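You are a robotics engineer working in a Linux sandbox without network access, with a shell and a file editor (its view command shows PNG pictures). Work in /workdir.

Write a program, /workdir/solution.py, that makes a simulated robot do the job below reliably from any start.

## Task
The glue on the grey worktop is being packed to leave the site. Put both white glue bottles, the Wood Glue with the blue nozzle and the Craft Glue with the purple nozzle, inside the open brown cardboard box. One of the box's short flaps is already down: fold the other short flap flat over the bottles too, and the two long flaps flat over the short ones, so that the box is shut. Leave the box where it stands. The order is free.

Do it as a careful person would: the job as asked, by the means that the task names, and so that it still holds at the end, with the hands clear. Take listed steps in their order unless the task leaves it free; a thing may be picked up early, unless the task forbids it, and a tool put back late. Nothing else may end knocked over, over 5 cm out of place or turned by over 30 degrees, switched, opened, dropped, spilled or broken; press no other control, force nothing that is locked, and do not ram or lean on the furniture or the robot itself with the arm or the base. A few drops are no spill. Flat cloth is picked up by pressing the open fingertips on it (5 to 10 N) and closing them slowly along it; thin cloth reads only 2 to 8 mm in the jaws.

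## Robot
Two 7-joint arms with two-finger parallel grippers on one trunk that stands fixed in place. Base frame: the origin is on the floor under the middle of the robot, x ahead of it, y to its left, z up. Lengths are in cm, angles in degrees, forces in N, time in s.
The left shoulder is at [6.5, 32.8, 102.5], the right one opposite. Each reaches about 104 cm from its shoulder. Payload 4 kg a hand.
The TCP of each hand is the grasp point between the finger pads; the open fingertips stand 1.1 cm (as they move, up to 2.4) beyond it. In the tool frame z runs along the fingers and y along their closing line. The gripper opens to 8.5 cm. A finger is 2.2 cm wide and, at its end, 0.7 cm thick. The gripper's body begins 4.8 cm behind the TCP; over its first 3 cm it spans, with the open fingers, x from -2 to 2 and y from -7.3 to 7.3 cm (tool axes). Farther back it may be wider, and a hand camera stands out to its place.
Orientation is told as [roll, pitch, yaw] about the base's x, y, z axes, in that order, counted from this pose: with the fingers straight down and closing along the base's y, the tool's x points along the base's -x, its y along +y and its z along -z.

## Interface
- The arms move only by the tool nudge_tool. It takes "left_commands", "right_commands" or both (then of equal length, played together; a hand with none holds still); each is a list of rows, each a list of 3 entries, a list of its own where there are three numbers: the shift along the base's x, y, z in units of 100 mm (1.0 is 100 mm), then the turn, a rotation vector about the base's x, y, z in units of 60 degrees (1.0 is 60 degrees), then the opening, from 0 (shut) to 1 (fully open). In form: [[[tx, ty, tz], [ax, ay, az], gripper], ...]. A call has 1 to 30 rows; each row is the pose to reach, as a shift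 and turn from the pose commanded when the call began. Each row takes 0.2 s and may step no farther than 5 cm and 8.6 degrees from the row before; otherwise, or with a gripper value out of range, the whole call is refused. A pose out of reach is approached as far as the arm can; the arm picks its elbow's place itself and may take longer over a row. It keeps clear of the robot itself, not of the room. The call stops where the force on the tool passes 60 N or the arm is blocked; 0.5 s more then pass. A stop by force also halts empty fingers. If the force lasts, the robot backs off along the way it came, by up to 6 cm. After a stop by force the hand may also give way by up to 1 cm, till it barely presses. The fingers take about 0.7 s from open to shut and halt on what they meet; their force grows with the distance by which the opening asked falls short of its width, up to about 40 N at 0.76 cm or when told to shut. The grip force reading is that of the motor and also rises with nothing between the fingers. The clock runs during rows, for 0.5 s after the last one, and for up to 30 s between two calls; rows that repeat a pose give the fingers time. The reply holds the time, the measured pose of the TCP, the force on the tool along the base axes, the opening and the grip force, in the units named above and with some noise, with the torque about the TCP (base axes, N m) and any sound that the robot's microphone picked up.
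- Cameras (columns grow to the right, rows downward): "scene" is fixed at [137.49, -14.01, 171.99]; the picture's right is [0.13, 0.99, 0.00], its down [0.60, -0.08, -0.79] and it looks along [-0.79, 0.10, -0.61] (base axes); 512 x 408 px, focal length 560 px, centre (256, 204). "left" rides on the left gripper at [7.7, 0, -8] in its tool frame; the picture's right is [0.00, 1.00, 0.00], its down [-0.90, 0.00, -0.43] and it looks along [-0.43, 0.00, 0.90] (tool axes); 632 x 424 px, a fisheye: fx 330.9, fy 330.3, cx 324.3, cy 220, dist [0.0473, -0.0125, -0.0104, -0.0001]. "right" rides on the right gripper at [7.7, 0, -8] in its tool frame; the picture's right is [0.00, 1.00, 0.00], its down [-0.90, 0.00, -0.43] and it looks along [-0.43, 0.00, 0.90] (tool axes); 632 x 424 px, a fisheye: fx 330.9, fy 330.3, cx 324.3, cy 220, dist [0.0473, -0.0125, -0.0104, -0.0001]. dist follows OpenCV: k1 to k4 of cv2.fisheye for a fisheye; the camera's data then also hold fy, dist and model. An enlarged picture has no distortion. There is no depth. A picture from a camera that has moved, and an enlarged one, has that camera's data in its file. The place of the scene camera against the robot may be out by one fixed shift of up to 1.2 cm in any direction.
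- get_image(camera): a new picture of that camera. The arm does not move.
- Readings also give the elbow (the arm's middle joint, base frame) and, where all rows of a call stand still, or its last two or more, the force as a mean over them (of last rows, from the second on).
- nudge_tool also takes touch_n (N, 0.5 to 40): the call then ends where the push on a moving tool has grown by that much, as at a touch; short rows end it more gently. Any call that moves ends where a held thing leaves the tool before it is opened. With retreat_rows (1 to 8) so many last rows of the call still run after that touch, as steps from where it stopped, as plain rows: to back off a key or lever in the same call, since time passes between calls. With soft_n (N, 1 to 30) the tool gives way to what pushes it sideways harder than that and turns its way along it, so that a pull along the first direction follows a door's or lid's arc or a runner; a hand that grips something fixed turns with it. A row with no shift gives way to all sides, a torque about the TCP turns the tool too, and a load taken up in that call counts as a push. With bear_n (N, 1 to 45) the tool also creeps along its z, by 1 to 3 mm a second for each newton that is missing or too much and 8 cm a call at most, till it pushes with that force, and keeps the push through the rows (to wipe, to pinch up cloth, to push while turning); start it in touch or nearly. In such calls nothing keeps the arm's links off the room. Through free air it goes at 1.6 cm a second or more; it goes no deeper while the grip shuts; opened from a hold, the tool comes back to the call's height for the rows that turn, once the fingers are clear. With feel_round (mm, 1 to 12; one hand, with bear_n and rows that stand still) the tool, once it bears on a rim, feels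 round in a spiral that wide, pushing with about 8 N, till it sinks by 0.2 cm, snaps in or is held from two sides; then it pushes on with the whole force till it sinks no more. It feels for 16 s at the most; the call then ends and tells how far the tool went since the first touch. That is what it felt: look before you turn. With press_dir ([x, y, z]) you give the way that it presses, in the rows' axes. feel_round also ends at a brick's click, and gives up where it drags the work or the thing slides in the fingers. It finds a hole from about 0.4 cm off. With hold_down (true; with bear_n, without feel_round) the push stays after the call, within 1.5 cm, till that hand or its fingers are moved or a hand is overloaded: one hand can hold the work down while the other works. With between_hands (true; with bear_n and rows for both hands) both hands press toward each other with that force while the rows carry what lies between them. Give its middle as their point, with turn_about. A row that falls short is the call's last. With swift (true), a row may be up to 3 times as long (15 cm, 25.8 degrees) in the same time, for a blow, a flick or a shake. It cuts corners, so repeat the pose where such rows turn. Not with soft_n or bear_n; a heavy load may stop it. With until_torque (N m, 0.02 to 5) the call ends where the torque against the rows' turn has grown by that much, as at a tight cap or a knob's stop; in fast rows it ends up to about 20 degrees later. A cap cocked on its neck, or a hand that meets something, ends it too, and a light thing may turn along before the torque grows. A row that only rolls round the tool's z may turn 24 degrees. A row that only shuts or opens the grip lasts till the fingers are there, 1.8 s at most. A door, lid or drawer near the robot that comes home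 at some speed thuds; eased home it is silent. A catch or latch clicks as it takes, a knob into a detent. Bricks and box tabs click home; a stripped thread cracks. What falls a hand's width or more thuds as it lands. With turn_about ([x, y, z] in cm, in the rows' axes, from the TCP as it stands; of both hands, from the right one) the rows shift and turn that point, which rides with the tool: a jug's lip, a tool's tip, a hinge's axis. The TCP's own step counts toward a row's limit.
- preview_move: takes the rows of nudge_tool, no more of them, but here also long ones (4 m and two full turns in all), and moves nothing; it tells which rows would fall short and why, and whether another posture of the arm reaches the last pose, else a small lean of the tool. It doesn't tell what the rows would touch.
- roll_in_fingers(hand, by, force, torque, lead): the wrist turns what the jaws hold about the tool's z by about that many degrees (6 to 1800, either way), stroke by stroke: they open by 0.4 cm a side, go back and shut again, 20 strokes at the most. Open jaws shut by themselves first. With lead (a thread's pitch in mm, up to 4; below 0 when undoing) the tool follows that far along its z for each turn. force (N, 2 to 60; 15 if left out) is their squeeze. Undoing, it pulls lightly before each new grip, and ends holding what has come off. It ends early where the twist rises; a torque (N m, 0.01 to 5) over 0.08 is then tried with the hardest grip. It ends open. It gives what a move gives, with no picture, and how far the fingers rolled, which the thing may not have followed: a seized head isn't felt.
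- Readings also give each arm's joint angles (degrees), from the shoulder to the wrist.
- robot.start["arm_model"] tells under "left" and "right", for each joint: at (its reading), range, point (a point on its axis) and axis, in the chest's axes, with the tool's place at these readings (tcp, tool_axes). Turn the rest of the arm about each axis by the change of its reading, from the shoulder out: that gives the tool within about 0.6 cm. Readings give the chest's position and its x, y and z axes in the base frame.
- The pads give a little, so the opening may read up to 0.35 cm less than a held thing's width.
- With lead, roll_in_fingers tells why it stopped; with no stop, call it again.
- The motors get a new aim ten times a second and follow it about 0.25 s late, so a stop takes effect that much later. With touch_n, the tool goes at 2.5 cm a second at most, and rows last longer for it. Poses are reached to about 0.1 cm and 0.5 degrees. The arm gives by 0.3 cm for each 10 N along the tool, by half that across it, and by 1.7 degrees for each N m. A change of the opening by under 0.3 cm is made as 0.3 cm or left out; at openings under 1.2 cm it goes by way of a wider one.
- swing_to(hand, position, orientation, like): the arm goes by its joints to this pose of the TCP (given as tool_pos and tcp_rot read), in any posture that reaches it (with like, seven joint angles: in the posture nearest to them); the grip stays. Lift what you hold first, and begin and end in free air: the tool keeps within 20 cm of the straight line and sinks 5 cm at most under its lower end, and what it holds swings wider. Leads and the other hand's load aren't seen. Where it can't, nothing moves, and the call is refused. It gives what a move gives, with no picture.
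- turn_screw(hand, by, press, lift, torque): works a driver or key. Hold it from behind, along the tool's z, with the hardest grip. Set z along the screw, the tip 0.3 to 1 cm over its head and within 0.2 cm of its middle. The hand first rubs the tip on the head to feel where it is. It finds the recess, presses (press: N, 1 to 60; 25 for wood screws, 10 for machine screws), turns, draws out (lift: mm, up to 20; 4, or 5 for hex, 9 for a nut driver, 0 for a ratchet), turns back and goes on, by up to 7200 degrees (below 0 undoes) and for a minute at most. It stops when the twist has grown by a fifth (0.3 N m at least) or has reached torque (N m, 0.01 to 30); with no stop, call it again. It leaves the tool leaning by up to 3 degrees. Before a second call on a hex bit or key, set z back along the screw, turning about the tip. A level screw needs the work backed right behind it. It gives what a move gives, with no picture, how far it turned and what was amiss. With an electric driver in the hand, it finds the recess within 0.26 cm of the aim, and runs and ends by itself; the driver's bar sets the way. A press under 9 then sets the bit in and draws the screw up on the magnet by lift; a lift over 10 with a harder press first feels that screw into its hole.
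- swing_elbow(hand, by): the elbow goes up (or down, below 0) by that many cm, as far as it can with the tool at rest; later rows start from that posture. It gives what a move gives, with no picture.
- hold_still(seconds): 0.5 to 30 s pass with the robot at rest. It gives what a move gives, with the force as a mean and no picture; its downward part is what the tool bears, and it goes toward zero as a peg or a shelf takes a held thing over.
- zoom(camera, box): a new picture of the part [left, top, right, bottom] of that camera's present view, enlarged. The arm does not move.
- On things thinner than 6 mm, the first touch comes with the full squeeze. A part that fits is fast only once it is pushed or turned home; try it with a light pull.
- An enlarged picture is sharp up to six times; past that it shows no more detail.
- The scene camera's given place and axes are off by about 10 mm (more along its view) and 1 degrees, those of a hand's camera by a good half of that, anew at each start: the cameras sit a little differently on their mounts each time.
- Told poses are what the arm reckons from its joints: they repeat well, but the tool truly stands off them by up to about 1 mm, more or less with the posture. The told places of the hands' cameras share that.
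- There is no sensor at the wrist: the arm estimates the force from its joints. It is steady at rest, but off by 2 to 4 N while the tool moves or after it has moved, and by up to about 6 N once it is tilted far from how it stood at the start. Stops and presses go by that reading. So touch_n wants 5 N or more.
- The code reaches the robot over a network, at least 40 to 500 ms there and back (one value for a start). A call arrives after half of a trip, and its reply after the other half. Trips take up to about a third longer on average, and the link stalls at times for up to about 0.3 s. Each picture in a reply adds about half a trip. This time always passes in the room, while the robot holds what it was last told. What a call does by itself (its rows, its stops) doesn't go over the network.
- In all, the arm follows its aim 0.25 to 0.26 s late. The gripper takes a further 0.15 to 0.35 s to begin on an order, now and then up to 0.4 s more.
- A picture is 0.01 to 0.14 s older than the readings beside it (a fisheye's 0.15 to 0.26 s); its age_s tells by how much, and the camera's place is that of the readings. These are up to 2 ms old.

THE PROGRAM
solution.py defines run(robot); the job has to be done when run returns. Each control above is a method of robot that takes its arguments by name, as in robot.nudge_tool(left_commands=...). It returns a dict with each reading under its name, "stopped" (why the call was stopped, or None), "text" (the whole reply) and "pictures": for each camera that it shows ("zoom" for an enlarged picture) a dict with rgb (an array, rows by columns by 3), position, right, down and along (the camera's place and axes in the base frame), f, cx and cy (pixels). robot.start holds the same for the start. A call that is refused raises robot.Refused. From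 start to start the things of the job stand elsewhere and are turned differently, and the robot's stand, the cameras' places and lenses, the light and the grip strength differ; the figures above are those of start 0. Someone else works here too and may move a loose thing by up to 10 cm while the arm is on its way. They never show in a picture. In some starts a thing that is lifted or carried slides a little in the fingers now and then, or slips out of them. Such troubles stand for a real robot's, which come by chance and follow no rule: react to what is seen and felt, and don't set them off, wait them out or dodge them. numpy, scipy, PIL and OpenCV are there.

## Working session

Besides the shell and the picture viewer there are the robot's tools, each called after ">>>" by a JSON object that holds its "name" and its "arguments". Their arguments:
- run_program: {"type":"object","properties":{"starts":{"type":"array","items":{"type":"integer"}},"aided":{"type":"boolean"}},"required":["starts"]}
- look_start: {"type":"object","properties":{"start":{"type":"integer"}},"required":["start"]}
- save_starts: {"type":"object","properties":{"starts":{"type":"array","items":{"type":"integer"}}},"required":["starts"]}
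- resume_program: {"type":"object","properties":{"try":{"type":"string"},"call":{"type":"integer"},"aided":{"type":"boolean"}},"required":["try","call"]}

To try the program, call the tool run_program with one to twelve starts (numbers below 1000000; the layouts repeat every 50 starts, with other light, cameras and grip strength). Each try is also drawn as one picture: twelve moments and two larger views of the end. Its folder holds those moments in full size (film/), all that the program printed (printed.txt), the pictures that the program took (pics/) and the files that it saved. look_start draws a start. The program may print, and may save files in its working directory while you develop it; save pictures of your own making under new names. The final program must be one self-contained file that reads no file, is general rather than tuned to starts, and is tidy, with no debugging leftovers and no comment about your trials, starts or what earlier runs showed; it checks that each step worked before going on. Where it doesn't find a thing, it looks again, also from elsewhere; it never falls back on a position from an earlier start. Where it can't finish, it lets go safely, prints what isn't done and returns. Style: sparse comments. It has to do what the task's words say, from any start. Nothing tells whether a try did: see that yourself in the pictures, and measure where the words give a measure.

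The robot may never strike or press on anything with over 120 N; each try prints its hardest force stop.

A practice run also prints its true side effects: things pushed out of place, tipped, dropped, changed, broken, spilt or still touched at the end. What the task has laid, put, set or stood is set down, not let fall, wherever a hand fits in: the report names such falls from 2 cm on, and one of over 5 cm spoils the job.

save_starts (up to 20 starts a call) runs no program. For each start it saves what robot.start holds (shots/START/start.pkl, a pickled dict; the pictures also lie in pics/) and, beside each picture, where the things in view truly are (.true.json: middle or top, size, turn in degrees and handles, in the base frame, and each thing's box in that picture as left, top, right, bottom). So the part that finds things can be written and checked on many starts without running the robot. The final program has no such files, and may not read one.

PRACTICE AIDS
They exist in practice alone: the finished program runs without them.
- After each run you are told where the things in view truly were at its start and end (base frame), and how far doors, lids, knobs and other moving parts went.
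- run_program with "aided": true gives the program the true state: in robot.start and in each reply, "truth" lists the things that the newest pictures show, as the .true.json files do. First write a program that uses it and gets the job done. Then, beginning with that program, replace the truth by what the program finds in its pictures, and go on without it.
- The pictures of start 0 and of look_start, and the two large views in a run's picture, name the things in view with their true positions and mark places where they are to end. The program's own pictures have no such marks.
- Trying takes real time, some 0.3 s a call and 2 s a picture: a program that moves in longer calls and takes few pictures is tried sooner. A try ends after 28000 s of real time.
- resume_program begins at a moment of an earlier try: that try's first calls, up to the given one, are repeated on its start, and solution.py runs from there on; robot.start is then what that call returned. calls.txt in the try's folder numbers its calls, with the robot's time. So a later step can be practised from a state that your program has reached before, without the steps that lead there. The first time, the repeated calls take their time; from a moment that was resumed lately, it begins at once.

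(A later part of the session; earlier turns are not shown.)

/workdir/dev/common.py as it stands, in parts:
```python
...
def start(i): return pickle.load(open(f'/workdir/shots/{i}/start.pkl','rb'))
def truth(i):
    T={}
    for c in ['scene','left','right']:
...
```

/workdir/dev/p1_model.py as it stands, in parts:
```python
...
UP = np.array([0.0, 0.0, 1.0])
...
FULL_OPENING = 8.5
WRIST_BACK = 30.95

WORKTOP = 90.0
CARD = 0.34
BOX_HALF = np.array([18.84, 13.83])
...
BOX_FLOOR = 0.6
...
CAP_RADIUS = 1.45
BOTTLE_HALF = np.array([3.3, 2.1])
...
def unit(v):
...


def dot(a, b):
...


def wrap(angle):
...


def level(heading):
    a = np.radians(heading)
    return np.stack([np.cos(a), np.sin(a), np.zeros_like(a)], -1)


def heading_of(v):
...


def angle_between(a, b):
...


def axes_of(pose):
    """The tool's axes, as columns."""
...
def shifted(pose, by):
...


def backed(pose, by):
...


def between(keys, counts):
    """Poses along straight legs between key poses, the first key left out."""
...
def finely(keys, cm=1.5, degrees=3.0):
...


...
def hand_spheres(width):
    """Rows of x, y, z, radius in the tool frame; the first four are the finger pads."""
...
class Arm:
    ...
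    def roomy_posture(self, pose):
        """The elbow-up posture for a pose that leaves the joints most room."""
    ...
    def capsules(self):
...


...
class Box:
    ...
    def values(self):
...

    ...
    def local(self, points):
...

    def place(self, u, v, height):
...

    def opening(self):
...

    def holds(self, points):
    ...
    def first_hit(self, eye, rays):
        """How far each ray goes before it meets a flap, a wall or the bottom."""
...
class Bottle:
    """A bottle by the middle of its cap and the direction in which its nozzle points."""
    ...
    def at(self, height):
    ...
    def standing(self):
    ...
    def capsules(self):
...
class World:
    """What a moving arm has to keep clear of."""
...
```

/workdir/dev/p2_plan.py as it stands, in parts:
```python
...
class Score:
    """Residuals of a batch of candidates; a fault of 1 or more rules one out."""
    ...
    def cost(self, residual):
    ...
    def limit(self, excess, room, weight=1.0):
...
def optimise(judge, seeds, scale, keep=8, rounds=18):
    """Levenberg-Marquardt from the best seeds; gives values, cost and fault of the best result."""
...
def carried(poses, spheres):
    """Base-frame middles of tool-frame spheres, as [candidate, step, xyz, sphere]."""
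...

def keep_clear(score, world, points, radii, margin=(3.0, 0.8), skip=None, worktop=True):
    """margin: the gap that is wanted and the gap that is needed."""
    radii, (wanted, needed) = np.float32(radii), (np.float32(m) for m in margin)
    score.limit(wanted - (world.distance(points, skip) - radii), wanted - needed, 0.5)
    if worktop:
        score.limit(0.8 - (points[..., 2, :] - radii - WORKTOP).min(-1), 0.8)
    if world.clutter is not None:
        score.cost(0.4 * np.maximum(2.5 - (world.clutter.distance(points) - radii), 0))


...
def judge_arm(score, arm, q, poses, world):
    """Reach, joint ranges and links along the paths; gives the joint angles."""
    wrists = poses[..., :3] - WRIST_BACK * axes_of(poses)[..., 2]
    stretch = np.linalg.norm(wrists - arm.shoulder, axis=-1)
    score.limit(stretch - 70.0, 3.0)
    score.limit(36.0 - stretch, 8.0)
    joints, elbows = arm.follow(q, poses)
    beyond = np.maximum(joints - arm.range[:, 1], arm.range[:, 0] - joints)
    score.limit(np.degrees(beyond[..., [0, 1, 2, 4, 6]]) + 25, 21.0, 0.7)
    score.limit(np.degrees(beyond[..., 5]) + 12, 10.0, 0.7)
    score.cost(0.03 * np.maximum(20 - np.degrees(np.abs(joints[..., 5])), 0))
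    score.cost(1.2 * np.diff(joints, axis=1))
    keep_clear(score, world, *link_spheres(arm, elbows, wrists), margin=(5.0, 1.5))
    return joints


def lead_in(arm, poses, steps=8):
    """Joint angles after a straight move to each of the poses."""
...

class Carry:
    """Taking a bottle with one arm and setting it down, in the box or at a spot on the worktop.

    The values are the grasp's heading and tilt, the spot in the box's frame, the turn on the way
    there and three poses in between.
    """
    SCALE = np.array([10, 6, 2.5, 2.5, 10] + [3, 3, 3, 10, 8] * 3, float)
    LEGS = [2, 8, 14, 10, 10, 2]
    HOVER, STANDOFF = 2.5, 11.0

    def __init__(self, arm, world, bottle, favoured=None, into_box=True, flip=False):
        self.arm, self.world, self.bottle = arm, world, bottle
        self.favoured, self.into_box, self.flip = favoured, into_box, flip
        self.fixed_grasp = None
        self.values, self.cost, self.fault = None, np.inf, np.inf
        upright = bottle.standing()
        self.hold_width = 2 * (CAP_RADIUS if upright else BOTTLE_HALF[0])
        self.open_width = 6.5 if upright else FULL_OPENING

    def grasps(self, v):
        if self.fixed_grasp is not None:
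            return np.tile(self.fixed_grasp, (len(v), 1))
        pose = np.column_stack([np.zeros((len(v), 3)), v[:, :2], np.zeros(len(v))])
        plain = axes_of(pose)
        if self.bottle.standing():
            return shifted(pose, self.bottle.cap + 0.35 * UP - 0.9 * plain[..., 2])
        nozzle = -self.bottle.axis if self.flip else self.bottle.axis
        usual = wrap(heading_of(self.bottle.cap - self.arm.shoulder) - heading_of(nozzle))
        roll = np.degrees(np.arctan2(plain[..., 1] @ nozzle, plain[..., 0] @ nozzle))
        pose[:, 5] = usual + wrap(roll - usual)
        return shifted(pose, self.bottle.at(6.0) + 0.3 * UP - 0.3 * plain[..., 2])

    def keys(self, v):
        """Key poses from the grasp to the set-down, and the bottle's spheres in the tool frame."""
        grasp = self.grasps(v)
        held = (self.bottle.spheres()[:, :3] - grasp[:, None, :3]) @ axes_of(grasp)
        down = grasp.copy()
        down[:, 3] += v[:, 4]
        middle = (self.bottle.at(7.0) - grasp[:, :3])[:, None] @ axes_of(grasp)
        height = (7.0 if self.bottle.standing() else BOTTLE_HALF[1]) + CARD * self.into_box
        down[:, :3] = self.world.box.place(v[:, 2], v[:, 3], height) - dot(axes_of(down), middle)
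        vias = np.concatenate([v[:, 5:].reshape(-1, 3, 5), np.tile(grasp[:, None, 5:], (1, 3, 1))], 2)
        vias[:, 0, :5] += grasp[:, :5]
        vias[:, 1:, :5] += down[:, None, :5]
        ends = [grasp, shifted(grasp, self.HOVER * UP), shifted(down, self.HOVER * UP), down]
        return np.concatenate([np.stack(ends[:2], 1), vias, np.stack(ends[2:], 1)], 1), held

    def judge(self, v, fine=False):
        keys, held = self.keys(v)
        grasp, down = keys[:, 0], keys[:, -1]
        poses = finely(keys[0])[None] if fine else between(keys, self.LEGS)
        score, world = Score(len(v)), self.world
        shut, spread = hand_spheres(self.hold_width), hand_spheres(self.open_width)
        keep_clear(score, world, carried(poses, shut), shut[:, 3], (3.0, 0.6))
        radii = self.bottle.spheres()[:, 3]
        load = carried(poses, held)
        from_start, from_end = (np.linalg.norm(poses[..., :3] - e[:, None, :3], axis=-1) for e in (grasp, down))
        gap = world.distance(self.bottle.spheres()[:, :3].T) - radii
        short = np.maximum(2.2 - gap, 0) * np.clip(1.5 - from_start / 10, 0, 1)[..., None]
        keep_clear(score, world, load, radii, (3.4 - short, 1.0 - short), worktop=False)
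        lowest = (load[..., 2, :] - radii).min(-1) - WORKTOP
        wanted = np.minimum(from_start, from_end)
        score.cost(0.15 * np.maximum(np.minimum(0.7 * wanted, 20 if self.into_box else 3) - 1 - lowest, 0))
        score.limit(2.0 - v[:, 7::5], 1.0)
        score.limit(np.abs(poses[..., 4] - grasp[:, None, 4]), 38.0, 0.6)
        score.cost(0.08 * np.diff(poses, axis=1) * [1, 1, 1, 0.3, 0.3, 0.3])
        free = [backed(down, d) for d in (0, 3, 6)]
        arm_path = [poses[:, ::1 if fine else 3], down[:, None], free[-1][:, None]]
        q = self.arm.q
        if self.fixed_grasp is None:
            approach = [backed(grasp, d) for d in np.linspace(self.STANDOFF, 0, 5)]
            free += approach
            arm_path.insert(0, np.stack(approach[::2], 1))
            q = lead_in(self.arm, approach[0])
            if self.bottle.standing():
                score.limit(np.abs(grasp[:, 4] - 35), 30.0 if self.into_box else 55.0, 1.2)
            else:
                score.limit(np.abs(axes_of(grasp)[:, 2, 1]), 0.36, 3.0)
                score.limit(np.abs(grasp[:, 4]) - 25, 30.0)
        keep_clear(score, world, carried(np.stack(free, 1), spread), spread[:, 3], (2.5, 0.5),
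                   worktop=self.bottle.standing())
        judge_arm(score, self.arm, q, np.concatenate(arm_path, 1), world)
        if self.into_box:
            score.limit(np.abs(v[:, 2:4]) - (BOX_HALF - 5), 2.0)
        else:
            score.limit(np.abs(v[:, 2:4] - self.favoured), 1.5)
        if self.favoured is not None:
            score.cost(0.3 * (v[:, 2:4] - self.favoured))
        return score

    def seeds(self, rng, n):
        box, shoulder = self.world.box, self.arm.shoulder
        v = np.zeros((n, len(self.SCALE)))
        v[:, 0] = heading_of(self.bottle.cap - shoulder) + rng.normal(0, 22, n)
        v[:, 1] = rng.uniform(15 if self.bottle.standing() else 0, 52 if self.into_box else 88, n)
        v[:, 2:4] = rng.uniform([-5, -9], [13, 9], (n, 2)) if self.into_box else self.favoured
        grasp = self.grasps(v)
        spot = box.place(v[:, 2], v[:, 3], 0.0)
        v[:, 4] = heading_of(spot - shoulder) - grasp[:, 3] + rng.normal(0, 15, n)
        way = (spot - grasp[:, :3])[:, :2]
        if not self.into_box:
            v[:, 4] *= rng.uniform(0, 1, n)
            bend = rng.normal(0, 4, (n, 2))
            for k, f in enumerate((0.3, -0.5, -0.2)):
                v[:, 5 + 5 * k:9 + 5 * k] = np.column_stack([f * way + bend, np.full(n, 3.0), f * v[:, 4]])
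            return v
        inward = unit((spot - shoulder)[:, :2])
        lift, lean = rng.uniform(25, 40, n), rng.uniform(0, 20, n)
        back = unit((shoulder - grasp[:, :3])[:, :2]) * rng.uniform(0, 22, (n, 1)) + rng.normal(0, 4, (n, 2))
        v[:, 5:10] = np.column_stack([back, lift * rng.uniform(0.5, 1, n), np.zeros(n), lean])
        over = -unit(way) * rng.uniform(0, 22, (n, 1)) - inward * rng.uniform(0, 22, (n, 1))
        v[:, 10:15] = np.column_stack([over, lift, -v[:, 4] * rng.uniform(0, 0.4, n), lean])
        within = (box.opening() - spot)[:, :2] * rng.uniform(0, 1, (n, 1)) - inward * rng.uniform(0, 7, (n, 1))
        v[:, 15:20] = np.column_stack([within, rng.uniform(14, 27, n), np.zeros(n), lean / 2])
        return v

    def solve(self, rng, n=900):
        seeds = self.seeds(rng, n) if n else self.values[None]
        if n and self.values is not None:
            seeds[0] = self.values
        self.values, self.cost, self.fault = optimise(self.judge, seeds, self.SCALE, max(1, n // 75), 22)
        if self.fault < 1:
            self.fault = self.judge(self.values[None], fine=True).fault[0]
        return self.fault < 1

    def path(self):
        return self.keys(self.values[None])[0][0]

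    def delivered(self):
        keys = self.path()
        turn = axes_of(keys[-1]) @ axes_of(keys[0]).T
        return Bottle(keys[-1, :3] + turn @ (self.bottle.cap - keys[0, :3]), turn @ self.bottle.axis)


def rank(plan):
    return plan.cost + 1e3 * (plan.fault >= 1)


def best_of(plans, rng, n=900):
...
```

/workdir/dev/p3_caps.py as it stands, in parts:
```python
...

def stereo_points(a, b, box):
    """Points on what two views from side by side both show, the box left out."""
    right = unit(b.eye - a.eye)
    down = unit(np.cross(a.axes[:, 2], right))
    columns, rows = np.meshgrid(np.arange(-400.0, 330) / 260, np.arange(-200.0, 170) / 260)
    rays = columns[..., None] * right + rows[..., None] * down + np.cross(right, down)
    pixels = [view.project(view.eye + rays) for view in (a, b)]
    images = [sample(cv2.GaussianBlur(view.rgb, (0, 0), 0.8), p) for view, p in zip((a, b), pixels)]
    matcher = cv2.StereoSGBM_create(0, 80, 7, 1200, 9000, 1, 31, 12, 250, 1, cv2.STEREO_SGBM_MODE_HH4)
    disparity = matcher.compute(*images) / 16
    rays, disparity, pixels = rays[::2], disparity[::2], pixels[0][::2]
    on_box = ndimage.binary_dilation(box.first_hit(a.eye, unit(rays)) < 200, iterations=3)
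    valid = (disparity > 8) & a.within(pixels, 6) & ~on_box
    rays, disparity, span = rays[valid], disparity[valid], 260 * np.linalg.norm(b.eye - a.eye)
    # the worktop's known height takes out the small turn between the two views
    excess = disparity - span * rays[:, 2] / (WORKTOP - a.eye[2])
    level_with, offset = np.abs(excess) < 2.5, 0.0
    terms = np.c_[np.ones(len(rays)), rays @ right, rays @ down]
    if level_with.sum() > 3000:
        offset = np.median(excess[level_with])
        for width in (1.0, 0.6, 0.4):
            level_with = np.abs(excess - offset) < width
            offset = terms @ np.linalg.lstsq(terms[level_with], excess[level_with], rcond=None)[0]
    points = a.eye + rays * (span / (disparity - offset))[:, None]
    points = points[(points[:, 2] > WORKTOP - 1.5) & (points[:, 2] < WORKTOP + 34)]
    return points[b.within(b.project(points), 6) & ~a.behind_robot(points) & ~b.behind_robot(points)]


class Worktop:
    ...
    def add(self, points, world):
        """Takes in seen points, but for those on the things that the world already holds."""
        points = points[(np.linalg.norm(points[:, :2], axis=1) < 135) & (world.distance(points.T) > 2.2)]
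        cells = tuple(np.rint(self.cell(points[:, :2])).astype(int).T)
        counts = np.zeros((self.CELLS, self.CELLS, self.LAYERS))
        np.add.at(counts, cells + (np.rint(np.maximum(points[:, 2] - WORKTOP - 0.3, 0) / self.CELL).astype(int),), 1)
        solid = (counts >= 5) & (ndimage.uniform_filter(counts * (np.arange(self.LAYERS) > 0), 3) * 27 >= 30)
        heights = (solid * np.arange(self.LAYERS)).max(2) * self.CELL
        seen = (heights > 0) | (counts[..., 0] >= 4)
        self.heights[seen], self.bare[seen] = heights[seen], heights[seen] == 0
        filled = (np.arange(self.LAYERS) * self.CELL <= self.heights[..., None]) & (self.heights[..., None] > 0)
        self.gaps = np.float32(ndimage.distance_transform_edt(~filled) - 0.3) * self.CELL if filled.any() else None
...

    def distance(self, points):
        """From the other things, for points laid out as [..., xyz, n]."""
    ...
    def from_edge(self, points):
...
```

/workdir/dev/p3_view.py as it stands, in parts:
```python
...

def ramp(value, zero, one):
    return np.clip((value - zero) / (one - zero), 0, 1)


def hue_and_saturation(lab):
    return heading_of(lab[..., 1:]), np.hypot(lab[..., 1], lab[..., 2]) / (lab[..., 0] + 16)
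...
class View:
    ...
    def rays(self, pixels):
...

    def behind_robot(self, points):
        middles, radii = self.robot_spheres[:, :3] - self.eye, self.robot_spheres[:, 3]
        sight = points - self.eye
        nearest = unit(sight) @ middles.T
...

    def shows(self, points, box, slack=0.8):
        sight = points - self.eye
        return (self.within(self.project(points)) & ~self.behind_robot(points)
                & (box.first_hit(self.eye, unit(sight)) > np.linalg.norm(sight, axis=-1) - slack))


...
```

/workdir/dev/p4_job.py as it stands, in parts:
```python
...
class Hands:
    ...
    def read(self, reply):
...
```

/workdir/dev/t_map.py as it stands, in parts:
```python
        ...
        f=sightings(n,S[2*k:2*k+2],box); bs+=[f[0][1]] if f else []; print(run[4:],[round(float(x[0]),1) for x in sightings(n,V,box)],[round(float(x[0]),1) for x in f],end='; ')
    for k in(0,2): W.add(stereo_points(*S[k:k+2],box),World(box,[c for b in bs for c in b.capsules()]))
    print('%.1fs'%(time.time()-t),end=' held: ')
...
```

```bash
cd /workdir/dev; python3 - <<'EOF'
s=open('p2_plan.py').read()
s=s.replace('''    if world.clutter is not None:
        score.cost(0.4 * np.maximum(2.5 - (world.clutter.distance(points) - radii), 0))
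''','''    if world.worktop is not None:
        score.limit(2.0 - (world.worktop.distance(points) - radii), 3.5, 0.8)
''').replace("score.limit(stretch - 70.0, 3.0)","score.limit(stretch - (STRETCH - 2.2), 2.2)").replace("world.clutter","world.worktop").replace("worktop=True","floor=True").replace("    if worktop:","    if floor:")
a=s.index('class Carry'); b=s.index('def rank')
s=s[:a]+'''class Carry:
    """Taking a bottle with one arm and setting it down, in the box or at a spot on the worktop.

    A standing bottle is taken by its cap and a fallen one by its body. The values are the grasp's
    heading and tilt, the spot in the box's frame, the tool's turn on the way there and three poses
    in between.
    """
    SCALE = np.array([10, 6, 2.5, 2.5, 10, 4, 4] + [3, 3, 3, 10, 8] * 3, float)
    LEGS = [2, 8, 14, 10, 10, 2]
    HOVER, STANDOFF = 2.5, 11.0

    def __init__(self, arm, world, bottle, favoured=None, into_box=True, flip=False):
        self.arm, self.world, self.bottle = arm, world, bottle
        self.favoured, self.into_box, self.flip = favoured, into_box, flip
        self.by_cap = bottle.standing()
        self.holding = None
        self.values, self.cost, self.fault = None, np.inf, np.inf
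        self.hold_width = 2 * (CAP_RADIUS if self.by_cap else BOTTLE_HALF[0])
        self.open_width = 6.5 if self.by_cap else FULL_OPENING

    def grasps(self, v):
        if self.holding is not None:
            return np.tile(self.holding, (len(v), 1))
        axis = self.bottle.axis
        pose = np.column_stack([np.zeros((len(v), 3)), v[:, :2], np.zeros(len(v))])
        plain, sign = axes_of(pose), -1 if self.flip else 1
        roll = np.degrees(np.arctan2(sign * plain[..., 1] @ axis, sign * plain[..., 0] @ axis))
        usual = 0 if self.by_cap else wrap(heading_of(self.bottle.cap - self.arm.shoulder) - heading_of(sign * axis))
        pose[:, 5] = usual + wrap(roll - usual)
        along = plain[..., 2]
        if self.by_cap:
            return shifted(pose, self.bottle.cap - 0.65 * (along @ axis)[:, None] * axis - 0.9 * along)
        slope = np.abs(axes_of(pose)[:, 2, 1:2])
        return shifted(pose, self.bottle.at(6.0) + (0.3 + 2.0 * slope) * UP - 0.2 * along)

    def keys(self, v):
        """Key poses from the grasp to the set-down, and the bottle's turn between the two."""
        grasp = self.grasps(v)
        down = grasp.copy()
        down[:, 3:] += v[:, 4:7]
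        turn = axes_of(down) @ axes_of(grasp).transpose(0, 2, 1)
        height = (7.0 if self.by_cap else BOTTLE_HALF[1]) + BOX_FLOOR * self.into_box
        middle = dot(turn, (self.bottle.at(7.0) - grasp[:, :3])[:, None])
        down[:, :3] = self.world.box.place(v[:, 2], v[:, 3], height) - middle
        vias = np.concatenate([v[:, 7:].reshape(-1, 3, 5), np.zeros((len(v), 3, 1))], 2)
        vias += np.stack([grasp, down, down], 1)
        ends = [grasp, shifted(grasp, self.HOVER * UP), shifted(down, self.HOVER * UP), down]
        return np.concatenate([np.stack(ends[:2], 1), vias, np.stack(ends[2:], 1)], 1), turn

    def judge_load(self, score, poses, grasp, down, turn):
        world, bottle = self.world, self.bottle
        spheres, radii = bottle.spheres()[:, :3], bottle.spheres()[:, 3]
        load = carried(poses, (spheres - grasp[:, None, :3]) @ axes_of(grasp))
        from_start, from_end = (np.linalg.norm(poses[..., :3] - e[:, None, :3], axis=-1) for e in (grasp, down))
        leaving = np.clip(1.5 - from_start / 10, 0, 1)[..., None]
        short = np.maximum(2.2 - (world.distance(spheres.T) - radii), 0) * leaving
        keep_clear(score, World(world.box, world.capsules), load, radii, (3.4 - short, 1.0 - short), floor=False)
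        lowest = (load[..., 2, :] - radii).min(-1) - WORKTOP
        score.cost(0.3 * np.maximum(np.minimum(0.5 * np.minimum(from_start, from_end), 3) - 1 - lowest, 0))
        if world.worktop is not None:
            short = np.maximum(2.0 - (world.worktop.distance(spheres.T) - radii), 0) * leaving
            score.limit(3.0 - short - (world.worktop.distance(load) - radii), 3.0, 0.8)
            # over the worktop, away from its edge, in case it slips
            foot = load[..., 4]
            outside = ramp((np.abs(world.box.local(foot)[..., :2]) - BOX_HALF).max(-1), -3, 3)
            score.cost(0.045 * outside * np.maximum(np.clip(4 + lowest, 0, 18) - world.worktop.from_edge(foot), 0))
        axis = turn @ bottle.axis
        if self.by_cap:
            score.limit(np.abs(axis[:, :2]), 0.04)
            upward = dot(axes_of(poses)[..., 2, :], (bottle.axis @ axes_of(grasp))[:, None])
            score.limit(np.degrees(np.arccos(np.clip(upward, -1, 1))), 40.0, 0.6)
        else:
            score.limit(np.abs(axis[:, 2]), 0.1)
            score.limit(np.abs(turn @ unit(np.cross(bottle.axis, UP)))[:, 2], 0.25)
            if not self.into_box:
                score.cost(np.cross(axis, unit(down[:, :3] - self.arm.shoulder))[:, 2])

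    def judge(self, v, fine=False):
        keys, turn = self.keys(v)
        grasp, down = keys[:, 0], keys[:, -1]
        poses = finely(keys[0])[None] if fine else between(keys, self.LEGS)
        score, world = Score(len(v)), self.world
        shut, spread = hand_spheres(self.hold_width), hand_spheres(self.open_width)
        keep_clear(score, world, carried(poses, shut), shut[:, 3], (3.0, 0.6), floor=self.by_cap)
        self.judge_load(score, poses, grasp, down, turn)
        score.limit(np.r_[1.0 if self.holding is None else -30.0, 2.0, 2.0] - v[:, 9::5], 1.0)
        score.cost(0.08 * np.diff(poses, axis=1) * [1, 1, 1, 0.3, 0.3, 0.3])
        free = [backed(down, d) for d in (0, 3, 6)]
        arm_path = [poses[:, ::1 if fine else 3], keys[:, -2:], free[-1][:, None]]
        q = self.arm.q
        if self.holding is None:
            approach = [backed(grasp, d) for d in np.linspace(self.STANDOFF, 0, 5)]
            free += approach
            arm_path.insert(0, np.stack(approach[::2], 1))
            q = lead_in(self.arm, approach[0])
            slant = angle_between(axes_of(grasp)[..., 2], -self.bottle.axis)
            if self.by_cap:
                score.limit(np.abs(slant - 35), 30.0 if self.into_box else 55.0, 1.2)
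            else:
                score.limit(np.abs(axes_of(grasp)[:, 2, 1]), 0.42, 1.5)
                score.limit(np.abs(slant - 90) - 25, 24.0)
        keep_clear(score, world, carried(np.stack(free, 1), spread), spread[:, 3], (2.5, 0.3), floor=self.by_cap)
        judge_arm(score, self.arm, q, np.concatenate(arm_path, 1), world)
        if self.into_box:
            score.limit(np.abs(v[:, 2:4]) - (BOX_HALF - 5), 2.0)
        else:
            score.limit(np.abs(v[:, 2:4] - self.favoured), 1.5)
        if self.favoured is not None:
            score.cost(0.3 * (v[:, 2:4] - self.favoured))
        return score

    def seeds(self, rng, n):
        box, shoulder = self.world.box, self.arm.shoulder
        v = np.zeros((n, len(self.SCALE)))
        v[:, 0] = heading_of(self.bottle.cap - shoulder) + rng.normal(0, 22 if self.by_cap else 35, n)
        v[:, 1] = rng.uniform(15, 52 if self.into_box and self.bottle.axis[2] < 0.2 or self.by_cap and self.into_box else 88, n)
        v[:, 2:4] = rng.uniform([-5, -9], [13, 9], (n, 2)) if self.into_box else self.favoured
        grasp = self.grasps(v)
        spot = box.place(v[:, 2], v[:, 3], 0.0)
        v[:, 4] = heading_of(spot - shoulder) - grasp[:, 3] + rng.normal(0, 15, n)
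        axis = self.bottle.axis
        righting = -np.cross(axis, UP) if not self.by_cap and axis[2] > 0 else np.cross(axis, UP)
        angle = np.arccos(np.clip(axis[2], -1, 1)) if self.by_cap else np.arcsin(abs(axis[2]))
        v[:, 5] = np.degrees(angle) * (level(grasp[:, 3] - 90) @ unit(righting))
        way = (spot - grasp[:, :3])[:, :2]
        if not self.into_box:
            v[:, 4] *= rng.uniform(0, 1, n)
            bend = rng.normal(0, 4, (n, 2))
            for k, f in enumerate((0.3, -0.5, -0.2)):
                v[:, 7 + 5 * k:11 + 5 * k] = np.column_stack([f * way + bend, rng.uniform(2, 7, n), f * v[:, 4]])
            return v
        inward = unit((spot - shoulder)[:, :2])
        lift, lean = rng.uniform(25, 40, n), rng.uniform(0, 20 if self.by_cap else 45, n)
        back = unit((shoulder - grasp[:, :3])[:, :2]) * rng.uniform(0, 22, (n, 1)) + rng.normal(0, 4, (n, 2))
        rise = np.maximum(lift * rng.uniform(0.5, 1, n) - (self.bottle.at(7.0)[2] - WORKTOP - 5), 3)
        v[:, 7:12] = np.column_stack([back, rise, np.zeros(n), lean])
        over = -unit(way) * rng.uniform(0, 22, (n, 1)) - inward * rng.uniform(0, 22, (n, 1))
        v[:, 12:17] = np.column_stack([over, lift, -v[:, 4] * rng.uniform(0, 0.4, n), lean])
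        within = (box.opening() - spot)[:, :2] * rng.uniform(0, 1, (n, 1)) - inward * rng.uniform(0, 7, (n, 1))
        v[:, 17:22] = np.column_stack([within, rng.uniform(14, 27, n), np.zeros(n), lean / 2])
        return v

    def solve(self, rng, n=900):
        seeds = self.seeds(rng, n) if n else self.values[None]
        if n and self.values is not None:
            seeds[0] = self.values
        self.values, self.cost, self.fault = optimise(self.judge, seeds, self.SCALE, max(1, n // 75), 22)
        if self.fault < 1:
            self.fault = self.judge(self.values[None], fine=True).fault[0]
        return self.fault < 1

    def path(self):
        return self.keys(self.values[None])[0][0]

    def bottle_at(self, pose):
        grasp = self.path()[0]
        turn = axes_of(pose) @ axes_of(grasp).T
        return Bottle(pose[:3] + turn @ (self.bottle.cap - grasp[:3]), turn @ self.bottle.axis)

    def delivered(self):
        return self.bottle_at(self.path()[-1])


'''+s[b:]
s=s.replace("52 if self.into_box and self.bottle.axis[2] < 0.2 or self.by_cap and self.into_box else 88","52 if self.into_box else 85")
open('p2_plan.py','w').write(s)
s=open('p1_model.py').read()
s=s.replace("clutter","worktop").replace("WRIST_BACK = 30.95\n","WRIST_BACK = 30.95\nSTRETCH = 71.1  # farthest that a wrist gets from its shoulder\n")
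s=s.replace('''def level(heading):''','''def ramp(value, zero, one):
    return np.clip((value - zero) / (one - zero), 0, 1)


def level(heading):''')
open('p1_model.py','w').write(s)
s=open('p3_view.py').read()
s=s.replace('''def ramp(value, zero, one):
    return np.clip((value - zero) / (one - zero), 0, 1)


''','')
s=s.replace('''    def behind_robot(self, points):
        middles, radii = self.robot_spheres[:, :3] - self.eye, self.robot_spheres[:, 3]
''','''    def behind(self, points, spheres):
        middles, radii = spheres[:, :3] - self.eye, spheres[:, 3]
''').replace("~self.behind_robot(points)","~self.behind(points, self.robot_spheres)")
open('p3_view.py','w').write(s)
s=open('p3_caps.py').read()
s=s.replace('''def stereo_points(a, b, box):
    """Points on what two views from side by side both show, the box left out."""''','''def stereo_points(a, b, box, bottles):
    """Points on what two views from side by side both show, but for the box and the bottles."""''')
s=s.replace('''    on_box = ndimage.binary_dilation(box.first_hit(a.eye, unit(rays)) < 200, iterations=3)
    valid = (disparity > 8) & a.within(pixels, 6) & ~on_box
''','''    coarse = unit(rays[::2, ::4])
    spheres = np.vstack([a.robot_spheres] + [bottle.spheres() for bottle in bottles])
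    known = ndimage.binary_dilation((box.first_hit(a.eye, coarse) < 200) | a.behind(a.eye + 90 * coarse, spheres), iterations=2)
    known = known.repeat(2, 0).repeat(4, 1)[:rays.shape[0], :rays.shape[1]]
    valid = (disparity > 8) & a.within(pixels, 6) & ~known
''').replace("& ~a.behind_robot(points) & ~b.behind_robot(points)]","& ~b.behind(points, b.robot_spheres)]")
s=s.replace('''        heights = (solid *''','''        groups, _ = ndimage.label(ndimage.binary_dilation(solid & (np.arange(self.LAYERS) > 0)), np.ones((3, 3, 3)))
        solid &= np.isin(groups, groups[..., :4]) | (np.bincount(groups.ravel()) > 90)[groups]
        heights = (solid *''')
open('p3_caps.py','w').write(s)
s=open('t_map.py').read()
s=s.replace("stereo_points(*S[k:k+2],box)","stereo_points(*S[k:k+2],box,bs)")
open('t_map.py','w').write(s)
EOF
cat >> common.py <<'EOF'
def table_frame(i): return {17:-45.,25:45.}.get(i,0.)
def fake_worktop(g,i,box):
    W=g['Worktop'](); R=g['Box'](0,0,table_frame(i)); G=np.stack(np.meshgrid(np.arange(50,118,.5),np.arange(-62,95,.5),[0.]),-1).reshape(-1,3); P=[]
    def blk(x0,x1,y0,y1,h): G[(G[:,0]>x0)&(G[:,0]<x1)&(G[:,1]>y0)&(G[:,1]<y1),2]=h
    for k in ((86,92,-51,-45,19),(97,103,-12,18,5),(91,105,15,20,4),(103,111,-40,-26,3),(63,75,54,78,3.5),(98,112,45,54,24),(92,108,64,74,26)):
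        blk(*k)
        P.append(np.stack(np.meshgrid(np.arange(k[0],k[1],.7),np.arange(k[2],k[3],.7),np.arange(1,k[4],.7)),-1).reshape(-1,3))
    P=R.place(*np.vstack([G]+P).T); P=P[~box.holds(P)]; W.add(P,g['World'](box)); return W
def ready_arms(g,i,box):
    s=start(i); arms=[g['Arm'](s,h) for h in g['HANDS']]
    for arm in arms:
        h=arm.side*max(arm.side*g['heading_of'](box.origin-arm.shoulder)+35,12); arm.pose=np.r_[(arm.shoulder+42*g['level'](h))[:2],139,h,58,0]; arm.q=arm.roomy_posture(arm.pose)
    return arms
EOF
cat > t_plan.py <<'EOF'
from common import *
g=load(['p1_model','p2_plan','p3_view','p3_caps']); globals().update(g); rng=np.random.default_rng(0); out={}
for i in map(int,sys.argv[1:]):
    b,bs=truth(i); box=Box(*b); arms=ready_arms(g,i,box); W=fake_worktop(g,i,box); B=[Bottle([*x[:2],104]) for x in bs]; line=''
    for k in(0,1):
        p=best_of([Carry(a,World(box,B[1-k].capsules()+arms[1-j].capsules(),W),B[k]) for j,a in enumerate(arms) if np.linalg.norm(B[k].cap-a.shoulder)<104],rng,1200)
        P=finely(p.path()); F=np.array([p.bottle_at(x).at(0) for x in P]); o=(np.abs(box.local(F)[:,:2])>BOX_HALF).any(1)&(F[:,2]>96)
        line+=' %s %.1f/%.2f e%.0f>%.0f'%(p.arm.hand[0],p.cost,p.fault,W.from_edge(F[:1])[0],W.from_edge(F[o]).min()); out[i,k]=(p.fault,[p.bottle_at(x).at(0) for x in P])
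    print(i,line,end=' |')
pickle.dump(out,open(f'/tmp/paths{sys.argv[1]}.pkl','wb'))
EOF
time (python3 t_plan.py $(seq 0 24) > /tmp/a.txt & python3 t_plan.py $(seq 25 49) > /tmp/b.txt; wait); cat /tmp/a.txt /tmp/b.txt
```

```text
0  l 1.8/0.22 e18>18 r 2.9/0.35 e14>15 |1  l 2.6/0.39 e31>21 r 3.5/0.54 e26>25 |2  l 2.6/0.30 e12>14 r 3.5/0.69 e27>22 |3  l 2.3/0.71 e25>26 r 13.3/0.94 e22>23 |4  l 1.8/0.21 e33>22 r 2.8/0.37 e5>9 |5  l 5.0/0.95 e21>18 r 2.5/0.31 e15>17 |6  l 3.0/0.40 e10>12 l 3.6/0.59 e13>14 |7  l 3.1/0.49 e15>16 r 2.9/0.34 e8>11 |8  l 1.6/0.17 e34>20 r 2.8/0.33 e13>14 |9  l 1.9/0.15 e10>13 r 2.7/0.34 e16>18 |10  l 3.0/0.42 e10>12 r 2.8/0.68 e14>16 |11  l 2.8/0.34 e12>14 r 2.1/0.19 e11>17 |12  l 1.8/0.19 e34>19 r 2.8/0.34 e12>14 |13  l 2.6/0.31 e29>18 r 2.7/0.34 e17>17 |14  l 2.7/0.33 e13>15 r 2.5/0.32 e33>18 |15  l 3.2/0.39 e13>14 r 2.0/0.21 e10>13 |16  l 18.1/1.08 e28>21 r 2.4/0.33 e24>18 |17  l 424.6/2.23 e31>2 r 2.5/0.16 e10>13 |18  l 1.7/0.31 e30>25 r 3.3/0.40 e8>12 |19  l 6.0/0.96 e18>11 l 3.0/0.73 e24>18 |20  l 2.1/0.33 e21>17 r 3.4/0.43 e14>17 |21  l 3.1/0.39 e17>18 r 1.9/0.18 e20>18 |22  l 2.9/0.51 e21>18 r 2.6/0.33 e14>15 |23  l 18.7/1.22 e22>11 r 2.7/0.32 e17>17 |24  l 1.9/0.18 e17>17 r 2.6/0.32 e19>18 |25  l 3.1/0.38 e16>16 l 4.0/0.88 e10>10 |26  l 2.6/0.30 e32>18 r 2.5/0.32 e26>18 |27  l 3.1/0.43 e22>18 r 1.8/0.19 e13>17 |28  l 2.4/0.30 e30>18 r 2.5/0.33 e11>13 |29  l 31.0/1.18 e26>20 r 2.6/0.54 e14>16 |30  l 2.0/0.28 e12>15 r 2.9/0.44 e9>12 |31  l 5.0/0.70 e15>9 r 3.4/0.70 e26>17 |32  l 2.8/0.48 e32>18 r 4.5/0.71 e19>18 |33  l 2.0/0.33 e27>20 r 3.1/0.59 e30>18 |34  l 2.4/0.30 e32>18 r 3.2/0.44 e11>13 |35  l 3.0/0.37 e27>18 l 3.4/0.70 e21>18 |36  l 2.7/0.35 e22>18 r 1.7/0.16 e17>18 |37  l 3.7/0.68 e32>17 r 3.0/0.54 e15>16 |38  l 1.9/0.43 e31>18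 r 7.5/0.98 e25>15 |39  l 2.6/0.34 e34>18 r 1.9/0.25 e17>17 |40  l 2.9/0.32 e8>11 r 2.7/0.31 e7>10 |41  l 2.7/0.36 e31>18 r 2.2/0.33 e23>20 |42  l 2.4/0.33 e36>21 r 2.4/0.28 e22>18 |43  l 2.5/0.35 e35>18 r 2.6/0.34 e31>20 |44  l 28.4/1.56 e34>15 r 2.6/0.32 e15>16 |45  l 3.1/0.40 e19>17 l 2.7/0.33 e14>15 |46  l 4.4/0.48 e13>10 r 3.1/0.60 e20>18 |47  l 1.6/0.20 e34>19 r 2.8/0.37 e18>18 |48  l 1.6/0.14 e32>20 r 2.5/0.45 e31>27 |49  l 1.7/0.24 e32>18 r 2.5/0.29 e22>12 |
real	1m52.744s
user	3m32.648s
sys	0m8.968s
```

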